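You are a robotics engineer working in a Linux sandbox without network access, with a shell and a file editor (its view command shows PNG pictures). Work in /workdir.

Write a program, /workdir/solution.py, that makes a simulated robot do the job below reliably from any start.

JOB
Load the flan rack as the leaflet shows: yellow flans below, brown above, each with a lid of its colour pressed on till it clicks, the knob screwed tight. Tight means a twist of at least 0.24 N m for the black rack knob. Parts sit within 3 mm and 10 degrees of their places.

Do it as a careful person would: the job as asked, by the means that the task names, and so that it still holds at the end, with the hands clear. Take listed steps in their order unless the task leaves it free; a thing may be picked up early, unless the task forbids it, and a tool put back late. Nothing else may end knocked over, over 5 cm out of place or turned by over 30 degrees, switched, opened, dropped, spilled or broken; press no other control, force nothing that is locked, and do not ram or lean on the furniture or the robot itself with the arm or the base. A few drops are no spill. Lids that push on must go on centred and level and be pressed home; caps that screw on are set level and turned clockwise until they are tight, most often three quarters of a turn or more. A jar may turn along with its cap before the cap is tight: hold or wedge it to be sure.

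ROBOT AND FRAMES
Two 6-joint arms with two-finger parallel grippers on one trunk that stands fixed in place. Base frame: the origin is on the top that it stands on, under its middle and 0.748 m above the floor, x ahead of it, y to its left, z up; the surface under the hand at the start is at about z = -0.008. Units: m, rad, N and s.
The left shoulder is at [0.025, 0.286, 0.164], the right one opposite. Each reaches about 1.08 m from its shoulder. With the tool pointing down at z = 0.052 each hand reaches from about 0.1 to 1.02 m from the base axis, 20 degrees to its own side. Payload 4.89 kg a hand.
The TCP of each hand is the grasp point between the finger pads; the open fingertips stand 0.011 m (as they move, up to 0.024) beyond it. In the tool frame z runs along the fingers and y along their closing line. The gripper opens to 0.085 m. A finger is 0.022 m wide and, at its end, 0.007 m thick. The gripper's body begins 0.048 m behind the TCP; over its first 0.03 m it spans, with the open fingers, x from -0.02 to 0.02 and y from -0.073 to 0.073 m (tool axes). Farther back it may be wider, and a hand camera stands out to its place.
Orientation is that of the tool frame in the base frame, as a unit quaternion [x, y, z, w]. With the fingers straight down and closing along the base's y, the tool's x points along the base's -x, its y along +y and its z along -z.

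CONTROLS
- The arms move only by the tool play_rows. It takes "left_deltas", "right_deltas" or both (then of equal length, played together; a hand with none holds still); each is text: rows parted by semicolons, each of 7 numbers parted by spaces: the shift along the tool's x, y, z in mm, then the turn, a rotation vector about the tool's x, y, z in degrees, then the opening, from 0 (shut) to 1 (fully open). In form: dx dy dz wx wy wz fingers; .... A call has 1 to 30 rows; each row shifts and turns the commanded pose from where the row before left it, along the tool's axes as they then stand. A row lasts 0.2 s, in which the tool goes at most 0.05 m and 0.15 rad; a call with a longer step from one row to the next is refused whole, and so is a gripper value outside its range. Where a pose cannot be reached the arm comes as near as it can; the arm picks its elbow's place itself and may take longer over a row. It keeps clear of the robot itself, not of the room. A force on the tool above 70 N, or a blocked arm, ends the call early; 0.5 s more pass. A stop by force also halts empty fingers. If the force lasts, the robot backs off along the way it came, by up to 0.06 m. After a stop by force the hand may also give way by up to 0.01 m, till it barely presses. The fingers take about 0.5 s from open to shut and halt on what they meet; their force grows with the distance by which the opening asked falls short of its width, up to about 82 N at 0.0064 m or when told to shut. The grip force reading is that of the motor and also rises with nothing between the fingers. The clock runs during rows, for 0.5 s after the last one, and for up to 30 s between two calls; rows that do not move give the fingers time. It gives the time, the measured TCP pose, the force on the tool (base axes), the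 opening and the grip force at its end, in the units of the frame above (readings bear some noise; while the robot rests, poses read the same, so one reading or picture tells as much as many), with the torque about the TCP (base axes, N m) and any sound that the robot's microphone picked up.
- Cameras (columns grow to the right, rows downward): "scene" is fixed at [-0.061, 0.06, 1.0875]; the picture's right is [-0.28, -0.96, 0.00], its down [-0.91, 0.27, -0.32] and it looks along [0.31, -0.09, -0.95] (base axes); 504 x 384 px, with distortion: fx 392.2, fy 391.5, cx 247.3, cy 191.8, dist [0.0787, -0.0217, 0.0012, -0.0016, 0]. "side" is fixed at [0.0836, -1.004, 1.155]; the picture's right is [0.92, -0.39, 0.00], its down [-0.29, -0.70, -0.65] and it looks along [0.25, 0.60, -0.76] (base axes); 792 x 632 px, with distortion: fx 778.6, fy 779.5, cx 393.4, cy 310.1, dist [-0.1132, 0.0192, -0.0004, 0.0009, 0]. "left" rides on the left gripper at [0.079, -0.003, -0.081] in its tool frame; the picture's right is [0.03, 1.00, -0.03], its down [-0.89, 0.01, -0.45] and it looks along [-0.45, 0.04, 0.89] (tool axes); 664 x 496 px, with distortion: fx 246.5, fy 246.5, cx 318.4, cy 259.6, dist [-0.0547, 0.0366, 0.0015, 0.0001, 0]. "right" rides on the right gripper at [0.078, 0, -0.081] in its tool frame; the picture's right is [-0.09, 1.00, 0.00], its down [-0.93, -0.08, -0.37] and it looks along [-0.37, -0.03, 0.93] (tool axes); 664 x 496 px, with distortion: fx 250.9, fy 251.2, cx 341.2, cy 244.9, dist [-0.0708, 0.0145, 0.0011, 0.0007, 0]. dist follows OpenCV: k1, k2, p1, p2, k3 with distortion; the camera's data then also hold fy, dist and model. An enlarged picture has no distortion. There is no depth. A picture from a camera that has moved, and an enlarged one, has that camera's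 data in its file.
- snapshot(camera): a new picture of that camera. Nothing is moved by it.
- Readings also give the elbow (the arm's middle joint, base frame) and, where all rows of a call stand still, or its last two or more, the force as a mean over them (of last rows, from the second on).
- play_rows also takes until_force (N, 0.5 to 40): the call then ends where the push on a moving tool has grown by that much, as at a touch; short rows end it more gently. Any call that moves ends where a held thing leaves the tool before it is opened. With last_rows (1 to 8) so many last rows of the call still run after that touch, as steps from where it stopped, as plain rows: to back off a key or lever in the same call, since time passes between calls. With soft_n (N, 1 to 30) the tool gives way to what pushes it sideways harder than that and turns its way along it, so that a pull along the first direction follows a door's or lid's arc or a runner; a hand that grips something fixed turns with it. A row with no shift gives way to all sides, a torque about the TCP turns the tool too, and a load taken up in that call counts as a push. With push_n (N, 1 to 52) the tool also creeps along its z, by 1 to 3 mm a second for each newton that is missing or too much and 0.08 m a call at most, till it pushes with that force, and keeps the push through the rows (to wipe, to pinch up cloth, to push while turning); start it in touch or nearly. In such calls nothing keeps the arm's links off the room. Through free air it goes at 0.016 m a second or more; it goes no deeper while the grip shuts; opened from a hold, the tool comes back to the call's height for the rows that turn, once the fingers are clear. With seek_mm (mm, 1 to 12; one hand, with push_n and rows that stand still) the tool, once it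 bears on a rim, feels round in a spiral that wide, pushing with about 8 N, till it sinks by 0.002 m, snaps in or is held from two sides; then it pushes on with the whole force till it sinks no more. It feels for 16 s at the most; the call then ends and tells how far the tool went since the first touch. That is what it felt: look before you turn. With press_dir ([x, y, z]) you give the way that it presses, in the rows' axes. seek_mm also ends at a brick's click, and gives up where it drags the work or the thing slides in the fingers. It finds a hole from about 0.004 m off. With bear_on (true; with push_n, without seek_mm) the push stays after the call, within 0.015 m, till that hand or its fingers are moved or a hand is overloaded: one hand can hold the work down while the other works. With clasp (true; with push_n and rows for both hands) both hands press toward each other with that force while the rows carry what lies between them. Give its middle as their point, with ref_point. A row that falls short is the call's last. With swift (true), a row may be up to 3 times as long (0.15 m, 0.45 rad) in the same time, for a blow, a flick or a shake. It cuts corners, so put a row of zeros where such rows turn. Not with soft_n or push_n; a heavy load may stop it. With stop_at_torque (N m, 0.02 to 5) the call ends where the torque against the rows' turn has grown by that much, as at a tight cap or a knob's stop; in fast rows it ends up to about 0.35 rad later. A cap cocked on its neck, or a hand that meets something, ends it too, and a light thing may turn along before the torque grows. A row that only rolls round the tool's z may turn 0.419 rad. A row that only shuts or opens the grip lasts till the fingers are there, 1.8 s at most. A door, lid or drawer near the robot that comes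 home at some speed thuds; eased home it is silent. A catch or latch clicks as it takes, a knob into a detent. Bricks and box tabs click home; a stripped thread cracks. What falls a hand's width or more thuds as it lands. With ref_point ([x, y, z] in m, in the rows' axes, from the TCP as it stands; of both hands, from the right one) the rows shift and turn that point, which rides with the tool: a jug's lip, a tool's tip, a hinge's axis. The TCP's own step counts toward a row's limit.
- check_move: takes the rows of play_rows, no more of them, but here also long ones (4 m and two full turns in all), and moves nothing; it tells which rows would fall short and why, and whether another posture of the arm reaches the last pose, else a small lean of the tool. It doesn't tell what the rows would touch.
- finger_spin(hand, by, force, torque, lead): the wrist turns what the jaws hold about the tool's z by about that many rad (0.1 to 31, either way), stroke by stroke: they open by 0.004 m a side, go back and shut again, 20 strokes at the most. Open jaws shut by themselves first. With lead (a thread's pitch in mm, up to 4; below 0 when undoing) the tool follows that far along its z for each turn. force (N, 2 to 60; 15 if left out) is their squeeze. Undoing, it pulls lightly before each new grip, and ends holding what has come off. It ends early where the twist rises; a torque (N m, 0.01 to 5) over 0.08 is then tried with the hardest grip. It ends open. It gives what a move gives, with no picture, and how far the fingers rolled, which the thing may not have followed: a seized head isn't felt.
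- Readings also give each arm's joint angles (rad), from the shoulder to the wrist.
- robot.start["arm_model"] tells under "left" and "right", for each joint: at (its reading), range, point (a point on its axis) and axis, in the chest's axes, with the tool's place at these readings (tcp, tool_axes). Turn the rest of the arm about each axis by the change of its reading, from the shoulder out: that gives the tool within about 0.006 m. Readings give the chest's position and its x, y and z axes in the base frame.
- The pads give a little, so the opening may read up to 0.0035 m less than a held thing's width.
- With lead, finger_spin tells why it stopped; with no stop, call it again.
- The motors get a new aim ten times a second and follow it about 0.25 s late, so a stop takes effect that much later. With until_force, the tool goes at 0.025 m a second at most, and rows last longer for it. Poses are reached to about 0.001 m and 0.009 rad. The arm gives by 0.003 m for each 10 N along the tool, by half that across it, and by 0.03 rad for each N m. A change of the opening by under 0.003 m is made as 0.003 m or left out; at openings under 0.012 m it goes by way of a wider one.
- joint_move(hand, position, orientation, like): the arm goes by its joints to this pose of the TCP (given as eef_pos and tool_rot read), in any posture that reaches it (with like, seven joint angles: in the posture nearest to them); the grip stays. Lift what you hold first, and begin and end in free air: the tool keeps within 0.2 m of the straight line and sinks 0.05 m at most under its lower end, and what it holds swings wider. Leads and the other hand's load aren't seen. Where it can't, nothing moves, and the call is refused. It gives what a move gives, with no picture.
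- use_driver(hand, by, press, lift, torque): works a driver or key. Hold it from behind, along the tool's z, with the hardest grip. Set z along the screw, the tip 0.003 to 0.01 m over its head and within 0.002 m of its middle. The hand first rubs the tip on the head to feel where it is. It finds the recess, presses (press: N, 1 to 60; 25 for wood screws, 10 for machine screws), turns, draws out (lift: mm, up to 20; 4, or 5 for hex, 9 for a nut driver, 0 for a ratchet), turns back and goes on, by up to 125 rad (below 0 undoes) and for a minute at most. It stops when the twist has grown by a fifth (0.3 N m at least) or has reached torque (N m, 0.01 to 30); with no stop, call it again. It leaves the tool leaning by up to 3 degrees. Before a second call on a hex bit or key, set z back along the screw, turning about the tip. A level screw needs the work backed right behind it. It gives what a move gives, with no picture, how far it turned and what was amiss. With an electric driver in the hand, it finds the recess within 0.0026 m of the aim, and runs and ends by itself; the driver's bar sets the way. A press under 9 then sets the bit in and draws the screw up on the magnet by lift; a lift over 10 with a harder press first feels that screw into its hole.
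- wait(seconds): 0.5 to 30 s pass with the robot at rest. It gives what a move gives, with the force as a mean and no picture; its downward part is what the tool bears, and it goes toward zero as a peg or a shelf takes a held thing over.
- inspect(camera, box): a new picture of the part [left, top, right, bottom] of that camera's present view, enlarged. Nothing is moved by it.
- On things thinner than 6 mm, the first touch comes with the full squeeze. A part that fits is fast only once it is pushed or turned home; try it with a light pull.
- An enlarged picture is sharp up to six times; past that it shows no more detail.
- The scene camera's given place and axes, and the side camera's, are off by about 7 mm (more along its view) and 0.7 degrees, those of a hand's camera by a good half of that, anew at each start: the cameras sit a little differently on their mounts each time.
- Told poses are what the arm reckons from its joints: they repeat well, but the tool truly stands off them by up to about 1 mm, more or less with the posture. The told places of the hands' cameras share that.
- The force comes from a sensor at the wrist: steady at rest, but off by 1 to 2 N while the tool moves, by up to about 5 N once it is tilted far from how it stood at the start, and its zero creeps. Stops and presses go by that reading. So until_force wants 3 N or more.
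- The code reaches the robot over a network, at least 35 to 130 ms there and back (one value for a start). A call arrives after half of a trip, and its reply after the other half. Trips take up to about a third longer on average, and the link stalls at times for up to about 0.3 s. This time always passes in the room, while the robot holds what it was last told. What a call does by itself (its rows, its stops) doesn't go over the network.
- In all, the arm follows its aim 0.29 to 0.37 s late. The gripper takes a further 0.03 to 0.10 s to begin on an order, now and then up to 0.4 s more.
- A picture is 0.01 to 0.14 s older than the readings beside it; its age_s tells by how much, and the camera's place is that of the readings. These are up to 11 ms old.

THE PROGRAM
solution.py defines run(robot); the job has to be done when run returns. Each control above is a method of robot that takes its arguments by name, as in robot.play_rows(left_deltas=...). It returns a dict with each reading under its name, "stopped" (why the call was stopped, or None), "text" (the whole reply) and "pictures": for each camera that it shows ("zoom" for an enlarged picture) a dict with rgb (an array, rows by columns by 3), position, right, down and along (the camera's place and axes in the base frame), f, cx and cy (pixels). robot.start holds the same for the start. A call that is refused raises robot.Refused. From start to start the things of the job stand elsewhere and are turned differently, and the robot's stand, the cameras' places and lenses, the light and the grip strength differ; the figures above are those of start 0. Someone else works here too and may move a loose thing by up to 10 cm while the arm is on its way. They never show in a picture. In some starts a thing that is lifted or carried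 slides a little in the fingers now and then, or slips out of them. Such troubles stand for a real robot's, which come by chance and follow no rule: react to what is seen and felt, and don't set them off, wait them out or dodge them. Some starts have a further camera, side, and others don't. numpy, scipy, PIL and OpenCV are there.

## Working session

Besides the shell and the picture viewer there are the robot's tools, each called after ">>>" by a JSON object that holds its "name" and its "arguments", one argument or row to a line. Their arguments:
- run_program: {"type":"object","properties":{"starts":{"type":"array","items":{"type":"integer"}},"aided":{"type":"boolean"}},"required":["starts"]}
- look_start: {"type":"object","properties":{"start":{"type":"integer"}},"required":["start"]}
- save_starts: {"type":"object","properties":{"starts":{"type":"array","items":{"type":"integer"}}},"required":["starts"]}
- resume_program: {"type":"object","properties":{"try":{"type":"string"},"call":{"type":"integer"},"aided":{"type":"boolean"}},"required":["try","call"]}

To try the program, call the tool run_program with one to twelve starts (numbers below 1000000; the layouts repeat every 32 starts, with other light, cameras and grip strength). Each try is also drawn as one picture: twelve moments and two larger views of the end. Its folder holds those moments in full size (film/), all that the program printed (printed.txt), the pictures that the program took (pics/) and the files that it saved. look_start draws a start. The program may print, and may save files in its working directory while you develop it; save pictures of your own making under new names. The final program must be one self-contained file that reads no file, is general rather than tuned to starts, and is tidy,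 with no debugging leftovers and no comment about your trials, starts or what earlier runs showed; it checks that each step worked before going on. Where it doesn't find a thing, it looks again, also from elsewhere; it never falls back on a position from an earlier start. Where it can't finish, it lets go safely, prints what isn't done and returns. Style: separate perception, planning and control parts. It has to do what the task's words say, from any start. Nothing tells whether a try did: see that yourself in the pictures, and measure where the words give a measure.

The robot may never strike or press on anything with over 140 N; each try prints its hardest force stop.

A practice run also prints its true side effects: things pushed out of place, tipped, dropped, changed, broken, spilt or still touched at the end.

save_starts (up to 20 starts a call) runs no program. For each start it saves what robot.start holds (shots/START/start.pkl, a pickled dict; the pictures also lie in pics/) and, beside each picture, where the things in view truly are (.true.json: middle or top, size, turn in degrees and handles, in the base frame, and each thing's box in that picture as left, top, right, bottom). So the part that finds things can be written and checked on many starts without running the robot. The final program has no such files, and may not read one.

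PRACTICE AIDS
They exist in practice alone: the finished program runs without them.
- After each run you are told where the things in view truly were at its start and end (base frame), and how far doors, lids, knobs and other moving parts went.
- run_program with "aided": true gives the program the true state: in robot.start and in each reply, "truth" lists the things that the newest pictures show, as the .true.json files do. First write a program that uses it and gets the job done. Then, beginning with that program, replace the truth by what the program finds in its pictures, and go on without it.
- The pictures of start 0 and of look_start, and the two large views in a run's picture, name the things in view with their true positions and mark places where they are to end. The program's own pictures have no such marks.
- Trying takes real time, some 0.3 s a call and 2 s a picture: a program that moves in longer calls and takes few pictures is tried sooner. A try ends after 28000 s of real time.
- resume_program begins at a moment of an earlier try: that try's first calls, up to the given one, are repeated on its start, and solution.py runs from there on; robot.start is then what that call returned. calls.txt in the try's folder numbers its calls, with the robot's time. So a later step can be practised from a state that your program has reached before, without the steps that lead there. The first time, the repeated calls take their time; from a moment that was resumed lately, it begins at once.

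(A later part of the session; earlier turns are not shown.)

>>> {"name": "run_program", "arguments": {
  "starts": [1001,1004,1007,1009,1011,1012,1013,1015,1017,1018,1019,1022]
}}

```text
start 1001: the program ran to its end; ended at 1268 s after 610 calls; force stops 0; side effects: none; picture: runs/040_start1001/film.png
truly, at the start (base frame, m): rack foot middle [0.303, 0.05, 0.075], turned -88.0 degrees; three-cup tier middle [0.639, 0.32, 0.027], turned -80.0 degrees; three-cup tier middle [0.552, -0.337, 0.027], turned -79.0 degrees; egg flan middle [0.449, 0.369, 0.026], turned 37.0 degrees; egg flan middle [0.344, 0.439, 0.026], turned -111.0 degrees; egg flan middle [0.399, 0.218, 0.026], turned -84.0 degrees; coffee flan middle [0.322, 0.323, 0.026], turned 72.0 degrees; coffee flan middle [0.421, 0.299, 0.026], turned -113.0 degrees; coffee flan middle [0.322, 0.248, 0.026], turned -166.0 degrees; spoked lid guard middle [0.485, 0.099, 0.008], turned -87.0 degrees; yellow flan lid middle [0.166, -0.289, 0.005], turned 94.0 degrees; yellow flan lid middle [0.337, -0.159, 0.011], turned -132.0 degrees; yellow flan lid middle [0.365, -0.253, 0.011], turned 57.0 degrees; brown flan lid middle [0.224, -0.126, 0.011], turned 173.0 degrees; brown flan lid middle [0.242, -0.212, 0.011], turned -13.0 degrees; brown flan lid middle [0.301, -0.09, 0.011], turned -165.0 degrees
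truly, at the end (base frame, m): rack foot middle [0.303, 0.05, 0.075], turned -88.0 degrees; three-cup tier middle [0.314, 0.051, 0.093], turned -88.0 degrees; three-cup tier middle [0.314, 0.051, 0.039], turned -88.0 degrees; egg flan middle [0.279, 0.089, 0.036], turned -123.0 degrees; egg flan middle [0.282, 0.011, 0.036], turned 119.0 degrees; egg flan middle [0.348, 0.052, 0.036], turned -102.0 degrees; coffee flan middle [0.348, 0.052, 0.091], turned 13.0 degrees; coffee flan middle [0.28, 0.088, 0.091], turned -92.0 degrees; coffee flan middle [0.282, 0.01, 0.091], turned -166.0 degrees; spoked lid guard middle [0.303, 0.05, 0.129], turned -88.0 degrees; yellow flan lid middle [0.348, 0.052, 0.055], turned 93.0 degrees; yellow flan lid middle [0.282, 0.011, 0.055], turned 133.0 degrees; yellow flan lid middle [0.279, 0.089, 0.055], turned 127.0 degrees; brown flan lid middle [0.28, 0.088, 0.11], turned 144.0 degrees; brown flan lid middle [0.348, 0.052, 0.11], turned -13.0 degrees; brown flan lid middle [0.282, 0.01, 0.11], turned -95.0 degrees
Setback: the jaws did not close on the yellow lid alone
Setback: the tier slipped out of the fingers
Setback: the guard slipped out of the fingers
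The rack is loaded and the knob is tight.

start 1004: the program ran to its end; ended at 1044 s after 477 calls; force stops 0; side effects: none; picture: runs/040_start1004/film.png
truly, at the start (base frame, m): rack foot middle [0.283, 0.006, 0.07], turned -97.0 degrees; three-cup tier middle [0.598, 0.3, 0.024], turned 161.0 degrees; three-cup tier middle [0.529, -0.397, 0.024], turned -165.0 degrees; egg flan middle [0.421, 0.344, 0.023], turned 69.0 degrees; egg flan middle [0.298, 0.256, 0.023], turned -98.0 degrees; egg flan middle [0.371, 0.163, 0.023], turned -98.0 degrees; coffee flan middle [0.32, 0.356, 0.023], turned 175.0 degrees; coffee flan middle [0.396, 0.236, 0.023], turned 0.0 degrees; coffee flan middle [0.287, 0.174, 0.023], turned -98.0 degrees; spoked lid guard middle [0.44, 0.023, 0.006], turned 178.0 degrees; yellow flan lid middle [0.209, -0.338, 0.013], turned -47.0 degrees; yellow flan lid middle [0.314, -0.232, 0.009], turned -98.0 degrees; yellow flan lid middle [0.242, -0.138, 0.009], turned -98.0 degrees; brown flan lid middle [0.303, -0.314, 0.009], turned -98.0 degrees; brown flan lid middle [0.223, -0.203, 0.009], turned -136.0 degrees; brown flan lid middle [0.325, -0.149, 0.009], turned -98.0 degrees
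truly, at the end (base frame, m): rack foot middle [0.283, 0.006, 0.07], turned -97.0 degrees; three-cup tier middle [0.276, -0.002, 0.035], turned 143.0 degrees; three-cup tier middle [0.276, -0.002, 0.088], turned 142.0 degrees; egg flan middle [0.326, 0.002, 0.033], turned 149.0 degrees; egg flan middle [0.257, -0.027, 0.033], turned -98.0 degrees; egg flan middle [0.266, 0.047, 0.033], turned 24.0 degrees; coffee flan middle [0.256, -0.028, 0.085], turned -166.0 degrees; coffee flan middle [0.326, 0.0, 0.085], turned 6.0 degrees; coffee flan middle [0.267, 0.047, 0.085], turned -158.0 degrees; spoked lid guard middle [0.283, 0.006, 0.122], turned -158.0 degrees; yellow flan lid middle [0.326, 0.002, 0.051], turned -47.0 degrees; yellow flan lid middle [0.266, 0.047, 0.051], turned -18.0 degrees; yellow flan lid middle [0.257, -0.027, 0.051], turned 32.0 degrees; brown flan lid middle [0.326, 0.0, 0.104], turned -97.0 degrees; brown flan lid middle [0.256, -0.028, 0.104], turned -126.0 degrees; brown flan lid middle [0.267, 0.047, 0.104], turned -48.0 degrees
Setback: the fingers met something on the way to the yellow flan
The rack is loaded and the knob is tight.

start 1007: the program ran to its end; ended at 1145 s after 498 calls; force stops 0; side effects: none; picture: runs/040_start1007/film.png
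truly, at the start (base frame, m): rack foot middle [0.294, -0.024, 0.072], turned -82.0 degrees; three-cup tier middle [0.633, 0.254, 0.025], turned -123.0 degrees; three-cup tier middle [0.507, -0.37, 0.025], turned -162.0 degrees; egg flan middle [0.374, 0.349, 0.025], turned 128.0 degrees; egg flan middle [0.313, 0.251, 0.025], turned 58.0 degrees; egg flan middle [0.262, 0.178, 0.025], turned 69.0 degrees; coffee flan middle [0.31, 0.358, 0.025], turned 169.0 degrees; coffee flan middle [0.41, 0.264, 0.025], turned -135.0 degrees; coffee flan middle [0.38, 0.176, 0.025], turned -133.0 degrees; spoked lid guard middle [0.453, 0.057, 0.007], turned -99.0 degrees; yellow flan lid middle [0.204, -0.351, 0.011], turned -13.0 degrees; yellow flan lid middle [0.333, -0.257, 0.011], turned -59.0 degrees; yellow flan lid middle [0.308, -0.342, 0.011], turned -47.0 degrees; brown flan lid middle [0.329, -0.188, 0.011], turned -84.0 degrees; brown flan lid middle [0.137, -0.256, 0.004], turned -67.0 degrees; brown flan lid middle [0.221, -0.149, 0.011], turned 76.0 degrees
truly, at the end (base frame, m): rack foot middle [0.293, -0.022, 0.072], turned -82.0 degrees; three-cup tier middle [0.304, -0.021, 0.09], turned -83.0 degrees; three-cup tier middle [0.29, -0.032, 0.037], turned 158.0 degrees; egg flan middle [0.278, -0.062, 0.034], turned -132.0 degrees; egg flan middle [0.338, -0.016, 0.034], turned 57.0 degrees; egg flan middle [0.267, 0.012, 0.034], turned -51.0 degrees; coffee flan middle [0.276, -0.062, 0.088], turned 158.0 degrees; coffee flan middle [0.337, -0.017, 0.088], turned -156.0 degrees; coffee flan middle [0.267, 0.013, 0.088], turned 155.0 degrees; spoked lid guard middle [0.294, -0.022, 0.125], turned -83.0 degrees; yellow flan lid middle [0.278, -0.062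, 0.053], turned -133.0 degrees; yellow flan lid middle [0.267, 0.012, 0.053], turned 92.0 degrees; yellow flan lid middle [0.338, -0.016, 0.053], turned -47.0 degrees; brown flan lid middle [0.276, -0.062, 0.106], turned -66.0 degrees; brown flan lid middle [0.337, -0.017, 0.106], turned -69.0 degrees; brown flan lid middle [0.267, 0.013, 0.106], turned 77.0 degrees
Setback: the jaws did not close on the yellow flan alone
The rack is loaded and the knob is tight.

start 1009: the program ran to its end; ended at 933 s after 428 calls; force stops 0; side effects: none; picture: runs/040_start1009/film.png
truly, at the start (base frame, m): rack foot middle [0.249, -0.028, 0.068], turned -79.0 degrees; three-cup tier middle [0.527, 0.324, 0.019], turned -91.0 degrees; three-cup tier middle [0.49, -0.361, 0.019], turned -15.0 degrees; egg flan middle [0.243, 0.309, 0.019], turned -54.0 degrees; egg flan middle [0.236, 0.247, 0.019], turned -15.0 degrees; egg flan middle [0.327, 0.152, 0.019], turned -35.0 degrees; coffee flan middle [0.35, 0.356, 0.025], turned 39.0 degrees; coffee flan middle [0.327, 0.252, 0.019], turned 119.0 degrees; coffee flan middle [0.211, 0.111, 0.023], turned 73.0 degrees; spoked lid guard middle [0.428, 0.069, 0.001], turned -91.0 degrees; yellow flan lid middle [0.244, -0.287, 0.004], turned 75.0 degrees; yellow flan lid middle [0.318, -0.197, 0.004], turned -63.0 degrees; yellow flan lid middle [0.354, -0.344, 0.004], turned -28.0 degrees; brown flan lid middle [0.347, -0.265, 0.004], turned -154.0 degrees; brown flan lid middle [0.243, -0.418, 0.01], turned 63.0 degrees; brown flan lid middle [0.218, -0.197, 0.004], turned 116.0 degrees
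truly, at the end (base frame, m): rack foot middle [0.248, -0.027, 0.068], turned -79.0 degrees; three-cup tier middle [0.26, -0.025, 0.086], turned -79.0 degrees; three-cup tier middle [0.241, -0.018, 0.031], turned 40.0 degrees; egg flan middle [0.233, -0.069, 0.029], turned -156.0 degrees; egg flan middle [0.294, -0.019, 0.029], turned -17.0 degrees; egg flan middle [0.22, 0.008, 0.029], turned -155.0 degrees; coffee flan middle [0.234, -0.069, 0.084], turned 1.0 degrees; coffee flan middle [0.219, 0.008, 0.084], turned 103.0 degrees; coffee flan middle [0.293, -0.018, 0.084], turned 76.0 degrees; spoked lid guard middle [0.249, -0.027, 0.123], turned -82.0 degrees; yellow flan lid middle [0.294, -0.019, 0.048], turned 74.0 degrees; yellow flan lid middle [0.233, -0.069, 0.048], turned 99.0 degrees; yellow flan lid middle [0.22, 0.008, 0.048], turned 99.0 degrees; brown flan lid middle [0.219, 0.008, 0.103], turned -173.0 degrees; brown flan lid middle [0.293, -0.018, 0.103], turned 63.0 degrees; brown flan lid middle [0.234, -0.069, 0.103], turned 176.0 degrees
The rack is loaded and the knob is tight.

start 1011: the program ran to its end; ended at 938 s after 421 calls; force stops 0; side effects: none; picture: runs/040_start1011/film.png
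truly, at the start (base frame, m): rack foot middle [0.304, -0.029, 0.07], turned -69.0 degrees; three-cup tier middle [0.516, 0.277, 0.024], turned -92.0 degrees; three-cup tier middle [0.534, -0.399, 0.024], turned -130.0 degrees; egg flan middle [0.266, 0.128, 0.024], turned 139.0 degrees; egg flan middle [0.266, 0.192, 0.024], turned -121.0 degrees; egg flan middle [0.351, 0.147, 0.024], turned -112.0 degrees; coffee flan middle [0.262, 0.271, 0.024], turned 133.0 degrees; coffee flan middle [0.34, 0.281, 0.024], turned -33.0 degrees; coffee flan middle [0.336, 0.216, 0.024], turned -43.0 degrees; spoked lid guard middle [0.447, 0.03, 0.006], turned -87.0 degrees; yellow flan lid middle [0.356, -0.207, 0.01], turned 39.0 degrees; yellow flan lid middle [0.348, -0.287, 0.01], turned 49.0 degrees; yellow flan lid middle [0.253, -0.211, 0.01], turned 74.0 degrees; brown flan lid middle [0.346, -0.374, 0.01], turned -14.0 degrees; brown flan lid middle [0.198, -0.387, 0.003], turned 134.0 degrees; brown flan lid middle [0.275, -0.368, 0.01], turned 2.0 degrees
truly, at the end (base frame, m): rack foot middle [0.304, -0.028, 0.07], turned -69.0 degrees; three-cup tier middle [0.314, -0.023, 0.035], turned -68.0 degrees; three-cup tier middle [0.314, -0.023, 0.088], turned -69.0 degrees; egg flan middle [0.344, -0.011, 0.033], turned -90.0 degrees; egg flan middle [0.271, -0.001, 0.033], turned 29.0 degrees; egg flan middle [0.299, -0.07, 0.033], turned -131.0 degrees; coffee flan middle [0.344, -0.011, 0.085], turned 133.0 degrees; coffee flan middle [0.297, -0.07, 0.085], turned -23.0 degrees; coffee flan middle [0.27, 0.0, 0.085], turned -113.0 degrees; spoked lid guard middle [0.304, -0.027, 0.122], turned -70.0 degrees; yellow flan lid middle [0.271, -0.001, 0.051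], turned 156.0 degrees; yellow flan lid middle [0.344, -0.011, 0.051], turned 50.0 degrees; yellow flan lid middle [0.299, -0.07, 0.051], turned -16.0 degrees; brown flan lid middle [0.297, -0.07, 0.104], turned -66.0 degrees; brown flan lid middle [0.344, -0.011, 0.104], turned 134.0 degrees; brown flan lid middle [0.27, 0.0, 0.104], turned -7.0 degrees
The rack is loaded and the knob is tight.

start 1012: the program ran to its end; ended at 1078 s after 516 calls; force stops 0; side effects: none; picture: runs/040_start1012/film.png
truly, at the start (base frame, m): rack foot middle [0.239, 0.049, 0.074], turned -98.0 degrees; three-cup tier middle [0.491, 0.341, 0.026], turned -15.0 degrees; three-cup tier middle [0.486, -0.336, 0.026], turned 89.0 degrees; egg flan middle [0.194, 0.217, 0.026], turned -116.0 degrees; egg flan middle [0.333, 0.368, 0.026], turned -102.0 degrees; egg flan middle [0.315, 0.279, 0.026], turned -12.0 degrees; coffee flan middle [0.236, 0.406, 0.026], turned -69.0 degrees; coffee flan middle [0.297, 0.16, 0.026], turned -138.0 degrees; coffee flan middle [0.213, 0.311, 0.026], turned -119.0 degrees; spoked lid guard middle [0.381, 0.037, 0.007], turned -119.0 degrees; yellow flan lid middle [0.098, -0.28, 0.004], turned -177.0 degrees; yellow flan lid middle [0.222, -0.291, 0.011], turned -154.0 degrees; yellow flan lid middle [0.162, -0.094, 0.011], turned -18.0 degrees; brown flan lid middle [0.289, -0.261, 0.011], turned -90.0 degrees; brown flan lid middle [0.281, -0.172, 0.011], turned -132.0 degrees; brown flan lid middle [0.277, -0.076, 0.011], turned 83.0 degrees
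truly, at the end (base frame, m): rack foot middle [0.157, 0.066, 0.074], turned -99.0 degrees; three-cup tier middle [0.406, 0.17, 0.031], turned -20.0 degrees; three-cup tier middle [0.153, 0.077, 0.038], turned 22.0 degrees; egg flan middle [0.14, 0.108, 0.036], turned 105.0 degrees; egg flan middle [0.13, 0.03, 0.035], turned 138.0 degrees; egg flan middle [0.203, 0.06, 0.035], turned -42.0 degrees; coffee flan middle [0.236, 0.406, 0.026], turned -69.0 degrees; coffee flan middle [0.297, 0.16, 0.026], turned -138.0 degrees; coffee flan middle [0.213, 0.311, 0.026], turned -119.0 degrees; spoked lid guard middle [0.381, 0.037, 0.007], turned -119.0 degrees; yellow flan lid middle [0.203, 0.06, 0.055], turned 153.0 degrees; yellow flan lid middle [0.13, 0.03, 0.056], turned 97.0 degrees; yellow flan lid middle [0.162, -0.094, 0.011], turned -18.0 degrees; brown flan lid middle [0.289, -0.261, 0.011], turned -90.0 degrees; brown flan lid middle [0.281, -0.172, 0.011], turned -132.0 degrees; brown flan lid middle [0.277, -0.076, 0.011], turned 83.0 degrees
Setback: the rack is not where it was
Setback: the right arm finds no clear way
Setback: the right arm finds no clear way
Setback: the right arm finds no clear way
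Setback: the right arm finds no clear way
Setback: the right arm finds no clear way
Setback: the right arm finds no clear way
Setback: the right arm finds no clear way
Not done: yellow lid not on the rack; tier not on the rack; brown flan not on the rack; brown lid not on the rack; guard not on the rack; knob not on the rack; yellow lid not fastened

start 1013: the program ran to its end; ended at 939 s after 418 calls; force stops 0; side effects: none; picture: runs/040_start1013/film.png
truly, at the start (base frame, m): rack foot middle [0.315, -0.007, 0.064], turned -115.0 degrees; three-cup tier middle [0.564, 0.306, 0.018], turned -85.0 degrees; three-cup tier middle [0.5, -0.35, 0.018], turned -1.0 degrees; egg flan middle [0.399, 0.325, 0.018], turned 10.0 degrees; egg flan middle [0.386, 0.136, 0.018], turned -7.0 degrees; egg flan middle [0.334, 0.336, 0.018], turned -160.0 degrees; coffee flan middle [0.309, 0.247, 0.018], turned -166.0 degrees; coffee flan middle [0.421, 0.21, 0.018], turned -92.0 degrees; coffee flan middle [0.287, 0.135, 0.021], turned -26.0 degrees; spoked lid guard middle [0.451, 0.013, 0.0], turned -99.0 degrees; yellow flan lid middle [0.237, -0.309, 0.003], turned -84.0 degrees; yellow flan lid middle [0.33, -0.346, 0.003], turned -165.0 degrees; yellow flan lid middle [0.236, -0.188, 0.003], turned 113.0 degrees; brown flan lid middle [0.312, -0.272, 0.003], turned -23.0 degrees; brown flan lid middle [0.147, -0.25, -0.002], turned -120.0 degrees; brown flan lid middle [0.315, -0.193, 0.003], turned 176.0 degrees
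truly, at the end (base frame, m): rack foot middle [0.314, -0.008, 0.064], turned -115.0 degrees; three-cup tier middle [0.324, -0.013, 0.081], turned -115.0 degrees; three-cup tier middle [0.314, 0.002, 0.029], turned 2.0 degrees; egg flan middle [0.278, -0.031, 0.027], turned -111.0 degrees; egg flan middle [0.313, 0.035, 0.027], turned -157.0 degrees; egg flan middle [0.352, -0.028, 0.027], turned -175.0 degrees; coffee flan middle [0.31, 0.034, 0.079], turned 165.0 degrees; coffee flan middle [0.278, -0.033, 0.079], turned -162.0 degrees; coffee flan middle [0.353, -0.027, 0.079], turned -25.0 degrees; spoked lid guard middle [0.313, -0.008, 0.116], turned -116.0 degrees; yellow flan lid middle [0.352, -0.028, 0.045], turned -85.0 degrees; yellow flan lid middle [0.278, -0.031, 0.045], turned -125.0 degrees; yellow flan lid middle [0.313, 0.035, 0.045], turned -167.0 degrees; brown flan lid middle [0.353, -0.027, 0.097], turned -55.0 degrees; brown flan lid middle [0.278, -0.033, 0.097], turned -122.0 degrees; brown flan lid middle [0.31, 0.034, 0.097], turned -104.0 degrees
The rack is loaded and the knob is tight.

start 1015: the program ran to its end; ended at 1122 s after 496 calls; force stops 0; side effects: none; picture: runs/040_start1015/film.png
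truly, at the start (base frame, m): rack foot middle [0.246, -0.049, 0.075], turned -91.0 degrees; three-cup tier middle [0.497, 0.263, 0.026], turned 29.0 degrees; three-cup tier middle [0.502, -0.394, 0.026], turned -54.0 degrees; egg flan middle [0.269, 0.179, 0.026], turned 78.0 degrees; egg flan middle [0.178, 0.107, 0.026], turned 5.0 degrees; egg flan middle [0.161, 0.276, 0.026], turned 93.0 degrees; coffee flan middle [0.299, 0.26, 0.026], turned 5.0 degrees; coffee flan middle [0.292, 0.11, 0.026], turned -146.0 degrees; coffee flan middle [0.187, 0.205, 0.026], turned 2.0 degrees; spoked lid guard middle [0.39, -0.01, 0.007], turned -101.0 degrees; yellow flan lid middle [0.26, -0.426, 0.01], turned -107.0 degrees; yellow flan lid middle [0.213, -0.332, 0.01], turned -123.0 degrees; yellow flan lid middle [0.194, -0.256, 0.01], turned -128.0 degrees; brown flan lid middle [0.348, -0.387, 0.01], turned 60.0 degrees; brown flan lid middle [0.302, -0.312, 0.01], turned 3.0 degrees; brown flan lid middle [0.294, -0.194, 0.014], turned 3.0 degrees
truly, at the end (base frame, m): rack foot middle [0.247, -0.048, 0.075], turned -91.0 degrees; three-cup tier middle [0.243, -0.038, 0.038], turned 28.0 degrees; three-cup tier middle [0.259, -0.048, 0.094], turned -91.0 degrees; egg flan middle [0.224, -0.087, 0.035], turned 7.0 degrees; egg flan middle [0.226, -0.007, 0.035], turned 95.0 degrees; egg flan middle [0.294, -0.049, 0.035], turned 92.0 degrees; coffee flan middle [0.294, -0.048, 0.091], turned 6.0 degrees; coffee flan middle [0.224, -0.087, 0.091], turned -126.0 degrees; coffee flan middle [0.226, -0.007, 0.091], turned -28.0 degrees; spoked lid guard middle [0.248, -0.047, 0.131], turned -90.0 degrees; yellow flan lid middle [0.224, -0.087, 0.055], turned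 110.0 degrees; yellow flan lid middle [0.294, -0.049, 0.055], turned -124.0 degrees; yellow flan lid middle [0.226, -0.007, 0.055], turned -38.0 degrees; brown flan lid middle [0.226, -0.007, 0.111], turned 31.0 degrees; brown flan lid middle [0.294, -0.048, 0.111], turned 3.0 degrees; brown flan lid middle [0.224, -0.087, 0.111], turned 32.0 degrees
Setback: the fingers met something on the way to the yellow lid
The rack is loaded and the knob is tight.

start 1017: the program ran to its end; ended at 1252 s after 557 calls; force stops 0; side effects: none; picture: runs/040_start1017/film.png
truly, at the start (base frame, m): rack foot middle [0.288, -0.026, 0.067], turned -76.0 degrees; three-cup tier middle [0.447, 0.307, 0.02], turned 36.0 degrees; three-cup tier middle [0.585, -0.301, 0.02], turned -143.0 degrees; egg flan middle [0.287, 0.301, 0.02], turned -78.0 degrees; egg flan middle [0.175, 0.316, 0.02], turned 0.0 degrees; egg flan middle [0.312, 0.1, 0.02], turned 22.0 degrees; coffee flan middle [0.324, 0.214, 0.02], turned 57.0 degrees; coffee flan middle [0.231, 0.226, 0.02], turned -121.0 degrees; coffee flan middle [0.204, 0.132, 0.02], turned 168.0 degrees; spoked lid guard middle [0.439, 0.03, 0.002], turned -92.0 degrees; yellow flan lid middle [0.416, -0.349, 0.005], turned -126.0 degrees; yellow flan lid middle [0.397, -0.183, 0.005], turned -119.0 degrees; yellow flan lid middle [0.294, -0.286, 0.005], turned 142.0 degrees; brown flan lid middle [0.296, -0.206, 0.005], turned 79.0 degrees; brown flan lid middle [0.331, -0.363, 0.005], turned -64.0 degrees; brown flan lid middle [0.38, -0.28, 0.005], turned 49.0 degrees
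truly, at the end (base frame, m): rack foot middle [0.287, -0.027, 0.067], turned -78.0 degrees; three-cup tier middle [0.28, -0.018, 0.032], turned 42.0 degrees; three-cup tier middle [0.298, -0.024, 0.086], turned -78.0 degrees; egg flan middle [0.258, 0.006, 0.029], turned 30.0 degrees; egg flan middle [0.274, -0.068, 0.029], turned 2.0 degrees; egg flan middle [0.331, -0.017, 0.029], turned 7.0 degrees; coffee flan middle [0.273, -0.069, 0.083], turned 117.0 degrees; coffee flan middle [0.257, 0.006, 0.083], turned -131.0 degrees; coffee flan middle [0.33, -0.017, 0.083], turned 167.0 degrees; spoked lid guard middle [0.287, -0.027, 0.121], turned -78.0 degrees; yellow flan lid middle [0.258, 0.006, 0.048], turned -12.0 degrees; yellow flan lid middle [0.274, -0.068, 0.048], turned 109.0 degrees; yellow flan lid middle [0.331, -0.017, 0.048], turned 141.0 degrees; brown flan lid middle [0.33, -0.017, 0.102], turned 77.0 degrees; brown flan lid middle [0.257, 0.006, 0.102], turned -80.0 degrees; brown flan lid middle [0.273, -0.069, 0.102], turned 117.0 degrees
Setback: the yellow flan slipped out of the fingers
Setback: the yellow flan slipped out of the fingers
The rack is loaded and the knob is tight.

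start 1018: the program ran to its end; ended at 1110 s after 486 calls; force stops 0; side effects: none; picture: runs/040_start1018/film.png
truly, at the start (base frame, m): rack foot middle [0.313, 0.053, 0.067], turned -99.0 degrees; three-cup tier middle [0.547, 0.35, 0.022], turned -40.0 degrees; three-cup tier middle [0.557, -0.333, 0.022], turned 3.0 degrees; egg flan middle [0.348, 0.182, 0.022], turned -91.0 degrees; egg flan middle [0.269, 0.266, 0.022], turned 29.0 degrees; egg flan middle [0.247, 0.385, 0.022], turned 127.0 degrees; coffee flan middle [0.369, 0.335, 0.022], turned 33.0 degrees; coffee flan middle [0.366, 0.27, 0.022], turned -81.0 degrees; coffee flan middle [0.271, 0.196, 0.022], turned 132.0 degrees; spoked lid guard middle [0.45, 0.113, 0.004], turned -93.0 degrees; yellow flan lid middle [0.175, -0.322, 0.001], turned 88.0 degrees; yellow flan lid middle [0.365, -0.119, 0.007], turned 124.0 degrees; yellow flan lid middle [0.359, -0.321, 0.007], turned -135.0 degrees; brown flan lid middle [0.249, -0.156, 0.007], turned 25.0 degrees; brown flan lid middle [0.258, -0.237, 0.007], turned -133.0 degrees; brown flan lid middle [0.34, -0.243, 0.007], turned -27.0 degrees
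truly, at the end (base frame, m): rack foot middle [0.316, 0.053, 0.067], turned -106.0 degrees; three-cup tier middle [0.313, 0.063, 0.085], turned 14.0 degrees; three-cup tier middle [0.313, 0.063, 0.033], turned 15.0 degrees; egg flan middle [0.285, 0.023, 0.031], turned 161.0 degrees; egg flan middle [0.305, 0.094, 0.031], turned -138.0 degrees; egg flan middle [0.357, 0.042, 0.031], turned 120.0 degrees; coffee flan middle [0.305, 0.094, 0.082], turned 28.0 degrees; coffee flan middle [0.357, 0.041, 0.082], turned -75.0 degrees; coffee flan middle [0.285, 0.023, 0.082], turned 56.0 degrees; spoked lid guard middle [0.316, 0.053, 0.119], turned -105.0 degrees; yellow flan lid middle [0.357, 0.042, 0.049], turned 70.0 degrees; yellow flan lid middle [0.285, 0.023, 0.049], turned -33.0 degrees; yellow flan lid middle [0.305, 0.094, 0.049], turned -126.0 degrees; brown flan lid middle [0.285, 0.023, 0.1], turned 48.0 degrees; brown flan lid middle [0.357, 0.041, 0.101], turned -139.0 degrees; brown flan lid middle [0.305, 0.094, 0.101], turned 28.0 degrees
Setback: the tier slipped out of the fingers
The rack is loaded and the knob is tight.

start 1019: the program ran to its end; ended at 1109 s after 474 calls; force stops 0; side effects: none; picture: runs/040_start1019/film.png
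truly, at the start (base frame, m): rack foot middle [0.288, 0.018, 0.064], turned -72.0 degrees; three-cup tier middle [0.526, 0.264, 0.017], turned -15.0 degrees; three-cup tier middle [0.553, -0.34, 0.017], turned 152.0 degrees; egg flan middle [0.222, 0.243, 0.016], turned 60.0 degrees; egg flan middle [0.251, 0.339, 0.016], turned -30.0 degrees; egg flan middle [0.36, 0.245, 0.016], turned -127.0 degrees; coffee flan middle [0.324, 0.321, 0.016], turned -22.0 degrees; coffee flan middle [0.333, 0.154, 0.017], turned -16.0 degrees; coffee flan middle [0.239, 0.171, 0.016], turned -16.0 degrees; spoked lid guard middle [0.428, 0.045, -0.001], turned -101.0 degrees; yellow flan lid middle [0.155, -0.264, -0.004], turned -176.0 degrees; yellow flan lid middle [0.341, -0.2, 0.002], turned 87.0 degrees; yellow flan lid middle [0.33, -0.376, 0.002], turned -5.0 degrees; brown flan lid middle [0.261, -0.189, 0.002], turned -20.0 degrees; brown flan lid middle [0.252, -0.278, 0.002], turned 91.0 degrees; brown flan lid middle [0.35, -0.272, 0.002], turned 99.0 degrees
truly, at the end (base frame, m): rack foot middle [0.286, 0.018, 0.064], turned -73.0 degrees; three-cup tier middle [0.297, 0.022, 0.029], turned -73.0 degrees; three-cup tier middle [0.284, 0.008, 0.083], turned 167.0 degrees; egg flan middle [0.329, 0.032, 0.026], turned 60.0 degrees; egg flan middle [0.277, -0.024, 0.026], turned -119.0 degrees; egg flan middle [0.254, 0.048, 0.026], turned 132.0 degrees; coffee flan middle [0.254, 0.048, 0.08], turned -34.0 degrees; coffee flan middle [0.277, -0.025, 0.08], turned -88.0 degrees; coffee flan middle [0.328, 0.032, 0.08], turned -17.0 degrees; spoked lid guard middle [0.286, 0.018, 0.118], turned -72.0 degrees; yellow flan lid middle [0.329, 0.032, 0.045],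 turned -176.0 degrees; yellow flan lid middle [0.254, 0.048, 0.046], turned 156.0 degrees; yellow flan lid middle [0.277, -0.024, 0.045], turned -176.0 degrees; brown flan lid middle [0.277, -0.025, 0.099], turned 79.0 degrees; brown flan lid middle [0.328, 0.032, 0.099], turned 90.0 degrees; brown flan lid middle [0.254, 0.048, 0.099], turned 79.0 degrees
Setback: the tier is not where it was
The rack is loaded and the knob is tight.

start 1022: the program ran to its end; ended at 978 s after 470 calls; force stops 0; side effects: none; picture: runs/040_start1022/film.png
truly, at the start (base frame, m): rack foot middle [0.29, 0.0, 0.064], turned -83.0 degrees; three-cup tier middle [0.529, 0.328, 0.019], turned -81.0 degrees; three-cup tier middle [0.527, -0.332, 0.019], turned 32.0 degrees; egg flan middle [0.262, 0.38, 0.019], turned -9.0 degrees; egg flan middle [0.375, 0.275, 0.019], turned -53.0 degrees; egg flan middle [0.346, 0.361, 0.019], turned 51.0 degrees; coffee flan middle [0.333, 0.174, 0.019], turned -134.0 degrees; coffee flan middle [0.235, 0.3, 0.019], turned -59.0 degrees; coffee flan middle [0.227, 0.214, 0.019], turned -12.0 degrees; spoked lid guard middle [0.447, 0.123, 0.001], turned -110.0 degrees; yellow flan lid middle [0.284, -0.322, 0.005], turned 48.0 degrees; yellow flan lid middle [0.363, -0.225, 0.005], turned -50.0 degrees; yellow flan lid middle [0.259, -0.244, 0.005], turned -132.0 degrees; brown flan lid middle [0.266, -0.157, 0.005], turned 27.0 degrees; brown flan lid middle [0.342, -0.155, 0.005], turned 158.0 degrees; brown flan lid middle [0.398, -0.314, 0.005], turned -142.0 degrees
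truly, at the end (base frame, m): rack foot middle [0.289, 0.002, 0.064], turned -87.0 degrees; three-cup tier middle [0.3, 0.003, 0.03], turned -87.0 degrees; three-cup tier middle [0.283, 0.011, 0.082], turned 33.0 degrees; egg flan middle [0.27, -0.036, 0.028], turned -14.0 degrees; egg flan middle [0.266, 0.038, 0.028], turned 61.0 degrees; egg flan middle [0.332, 0.004, 0.028], turned 116.0 degrees; coffee flan middle [0.269, -0.036, 0.08], turned -69.0 degrees; coffee flan middle [0.331, 0.004, 0.08], turned -63.0 degrees; coffee flan middle [0.265, 0.038, 0.08], turned -26.0 degrees; spoked lid guard middle [0.289, 0.002, 0.116], turned -88.0 degrees; yellow flan lid middle [0.266, 0.038, 0.046], turned 154.0 degrees; yellow flan lid middle [0.27, -0.036, 0.046], turned -54.0 degrees; yellow flan lid middle [0.332, 0.004, 0.046], turned -137.0 degrees; brown flan lid middle [0.331, 0.004, 0.098], turned 23.0 degrees; brown flan lid middle [0.265, 0.038, 0.098], turned 124.0 degrees; brown flan lid middle [0.269, -0.036, 0.098], turned -97.0 degrees
Setback: the yellow flan does not lie between the fingers
The rack is loaded and the knob is tight.
```

```bash
cd /workdir; md5sum solution.py; wc -l src/*.py; ls runs | tail -15; cat runs/040_*1012*/printed.txt | head -80
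```

```text
4d0d1300df0ed2253303162d13b574e5  solution.py
  342 src/a_geometry.py
  698 src/b_perception.py
  379 src/c_planning.py
   89 src/d_control.py
  404 src/e_job.py
 1912 total
039_start4
039_start6
039_start9
040_start1001
040_start1004
040_start1007
040_start1009
040_start1011
040_start1012
040_start1013
040_start1015
040_start1017
040_start1018
040_start1019
040_start1022
Setback: the rack is not where it was
Setback: the right arm finds no clear way
Setback: the right arm finds no clear way
Setback: the right arm finds no clear way
Setback: the right arm finds no clear way
Setback: the right arm finds no clear way
Setback: the right arm finds no clear way
Setback: the right arm finds no clear way
Not done: yellow lid not on the rack; tier not on the rack; brown flan not on the rack; brown lid not on the rack; guard not on the rack; knob not on the rack; yellow lid not fastened
```

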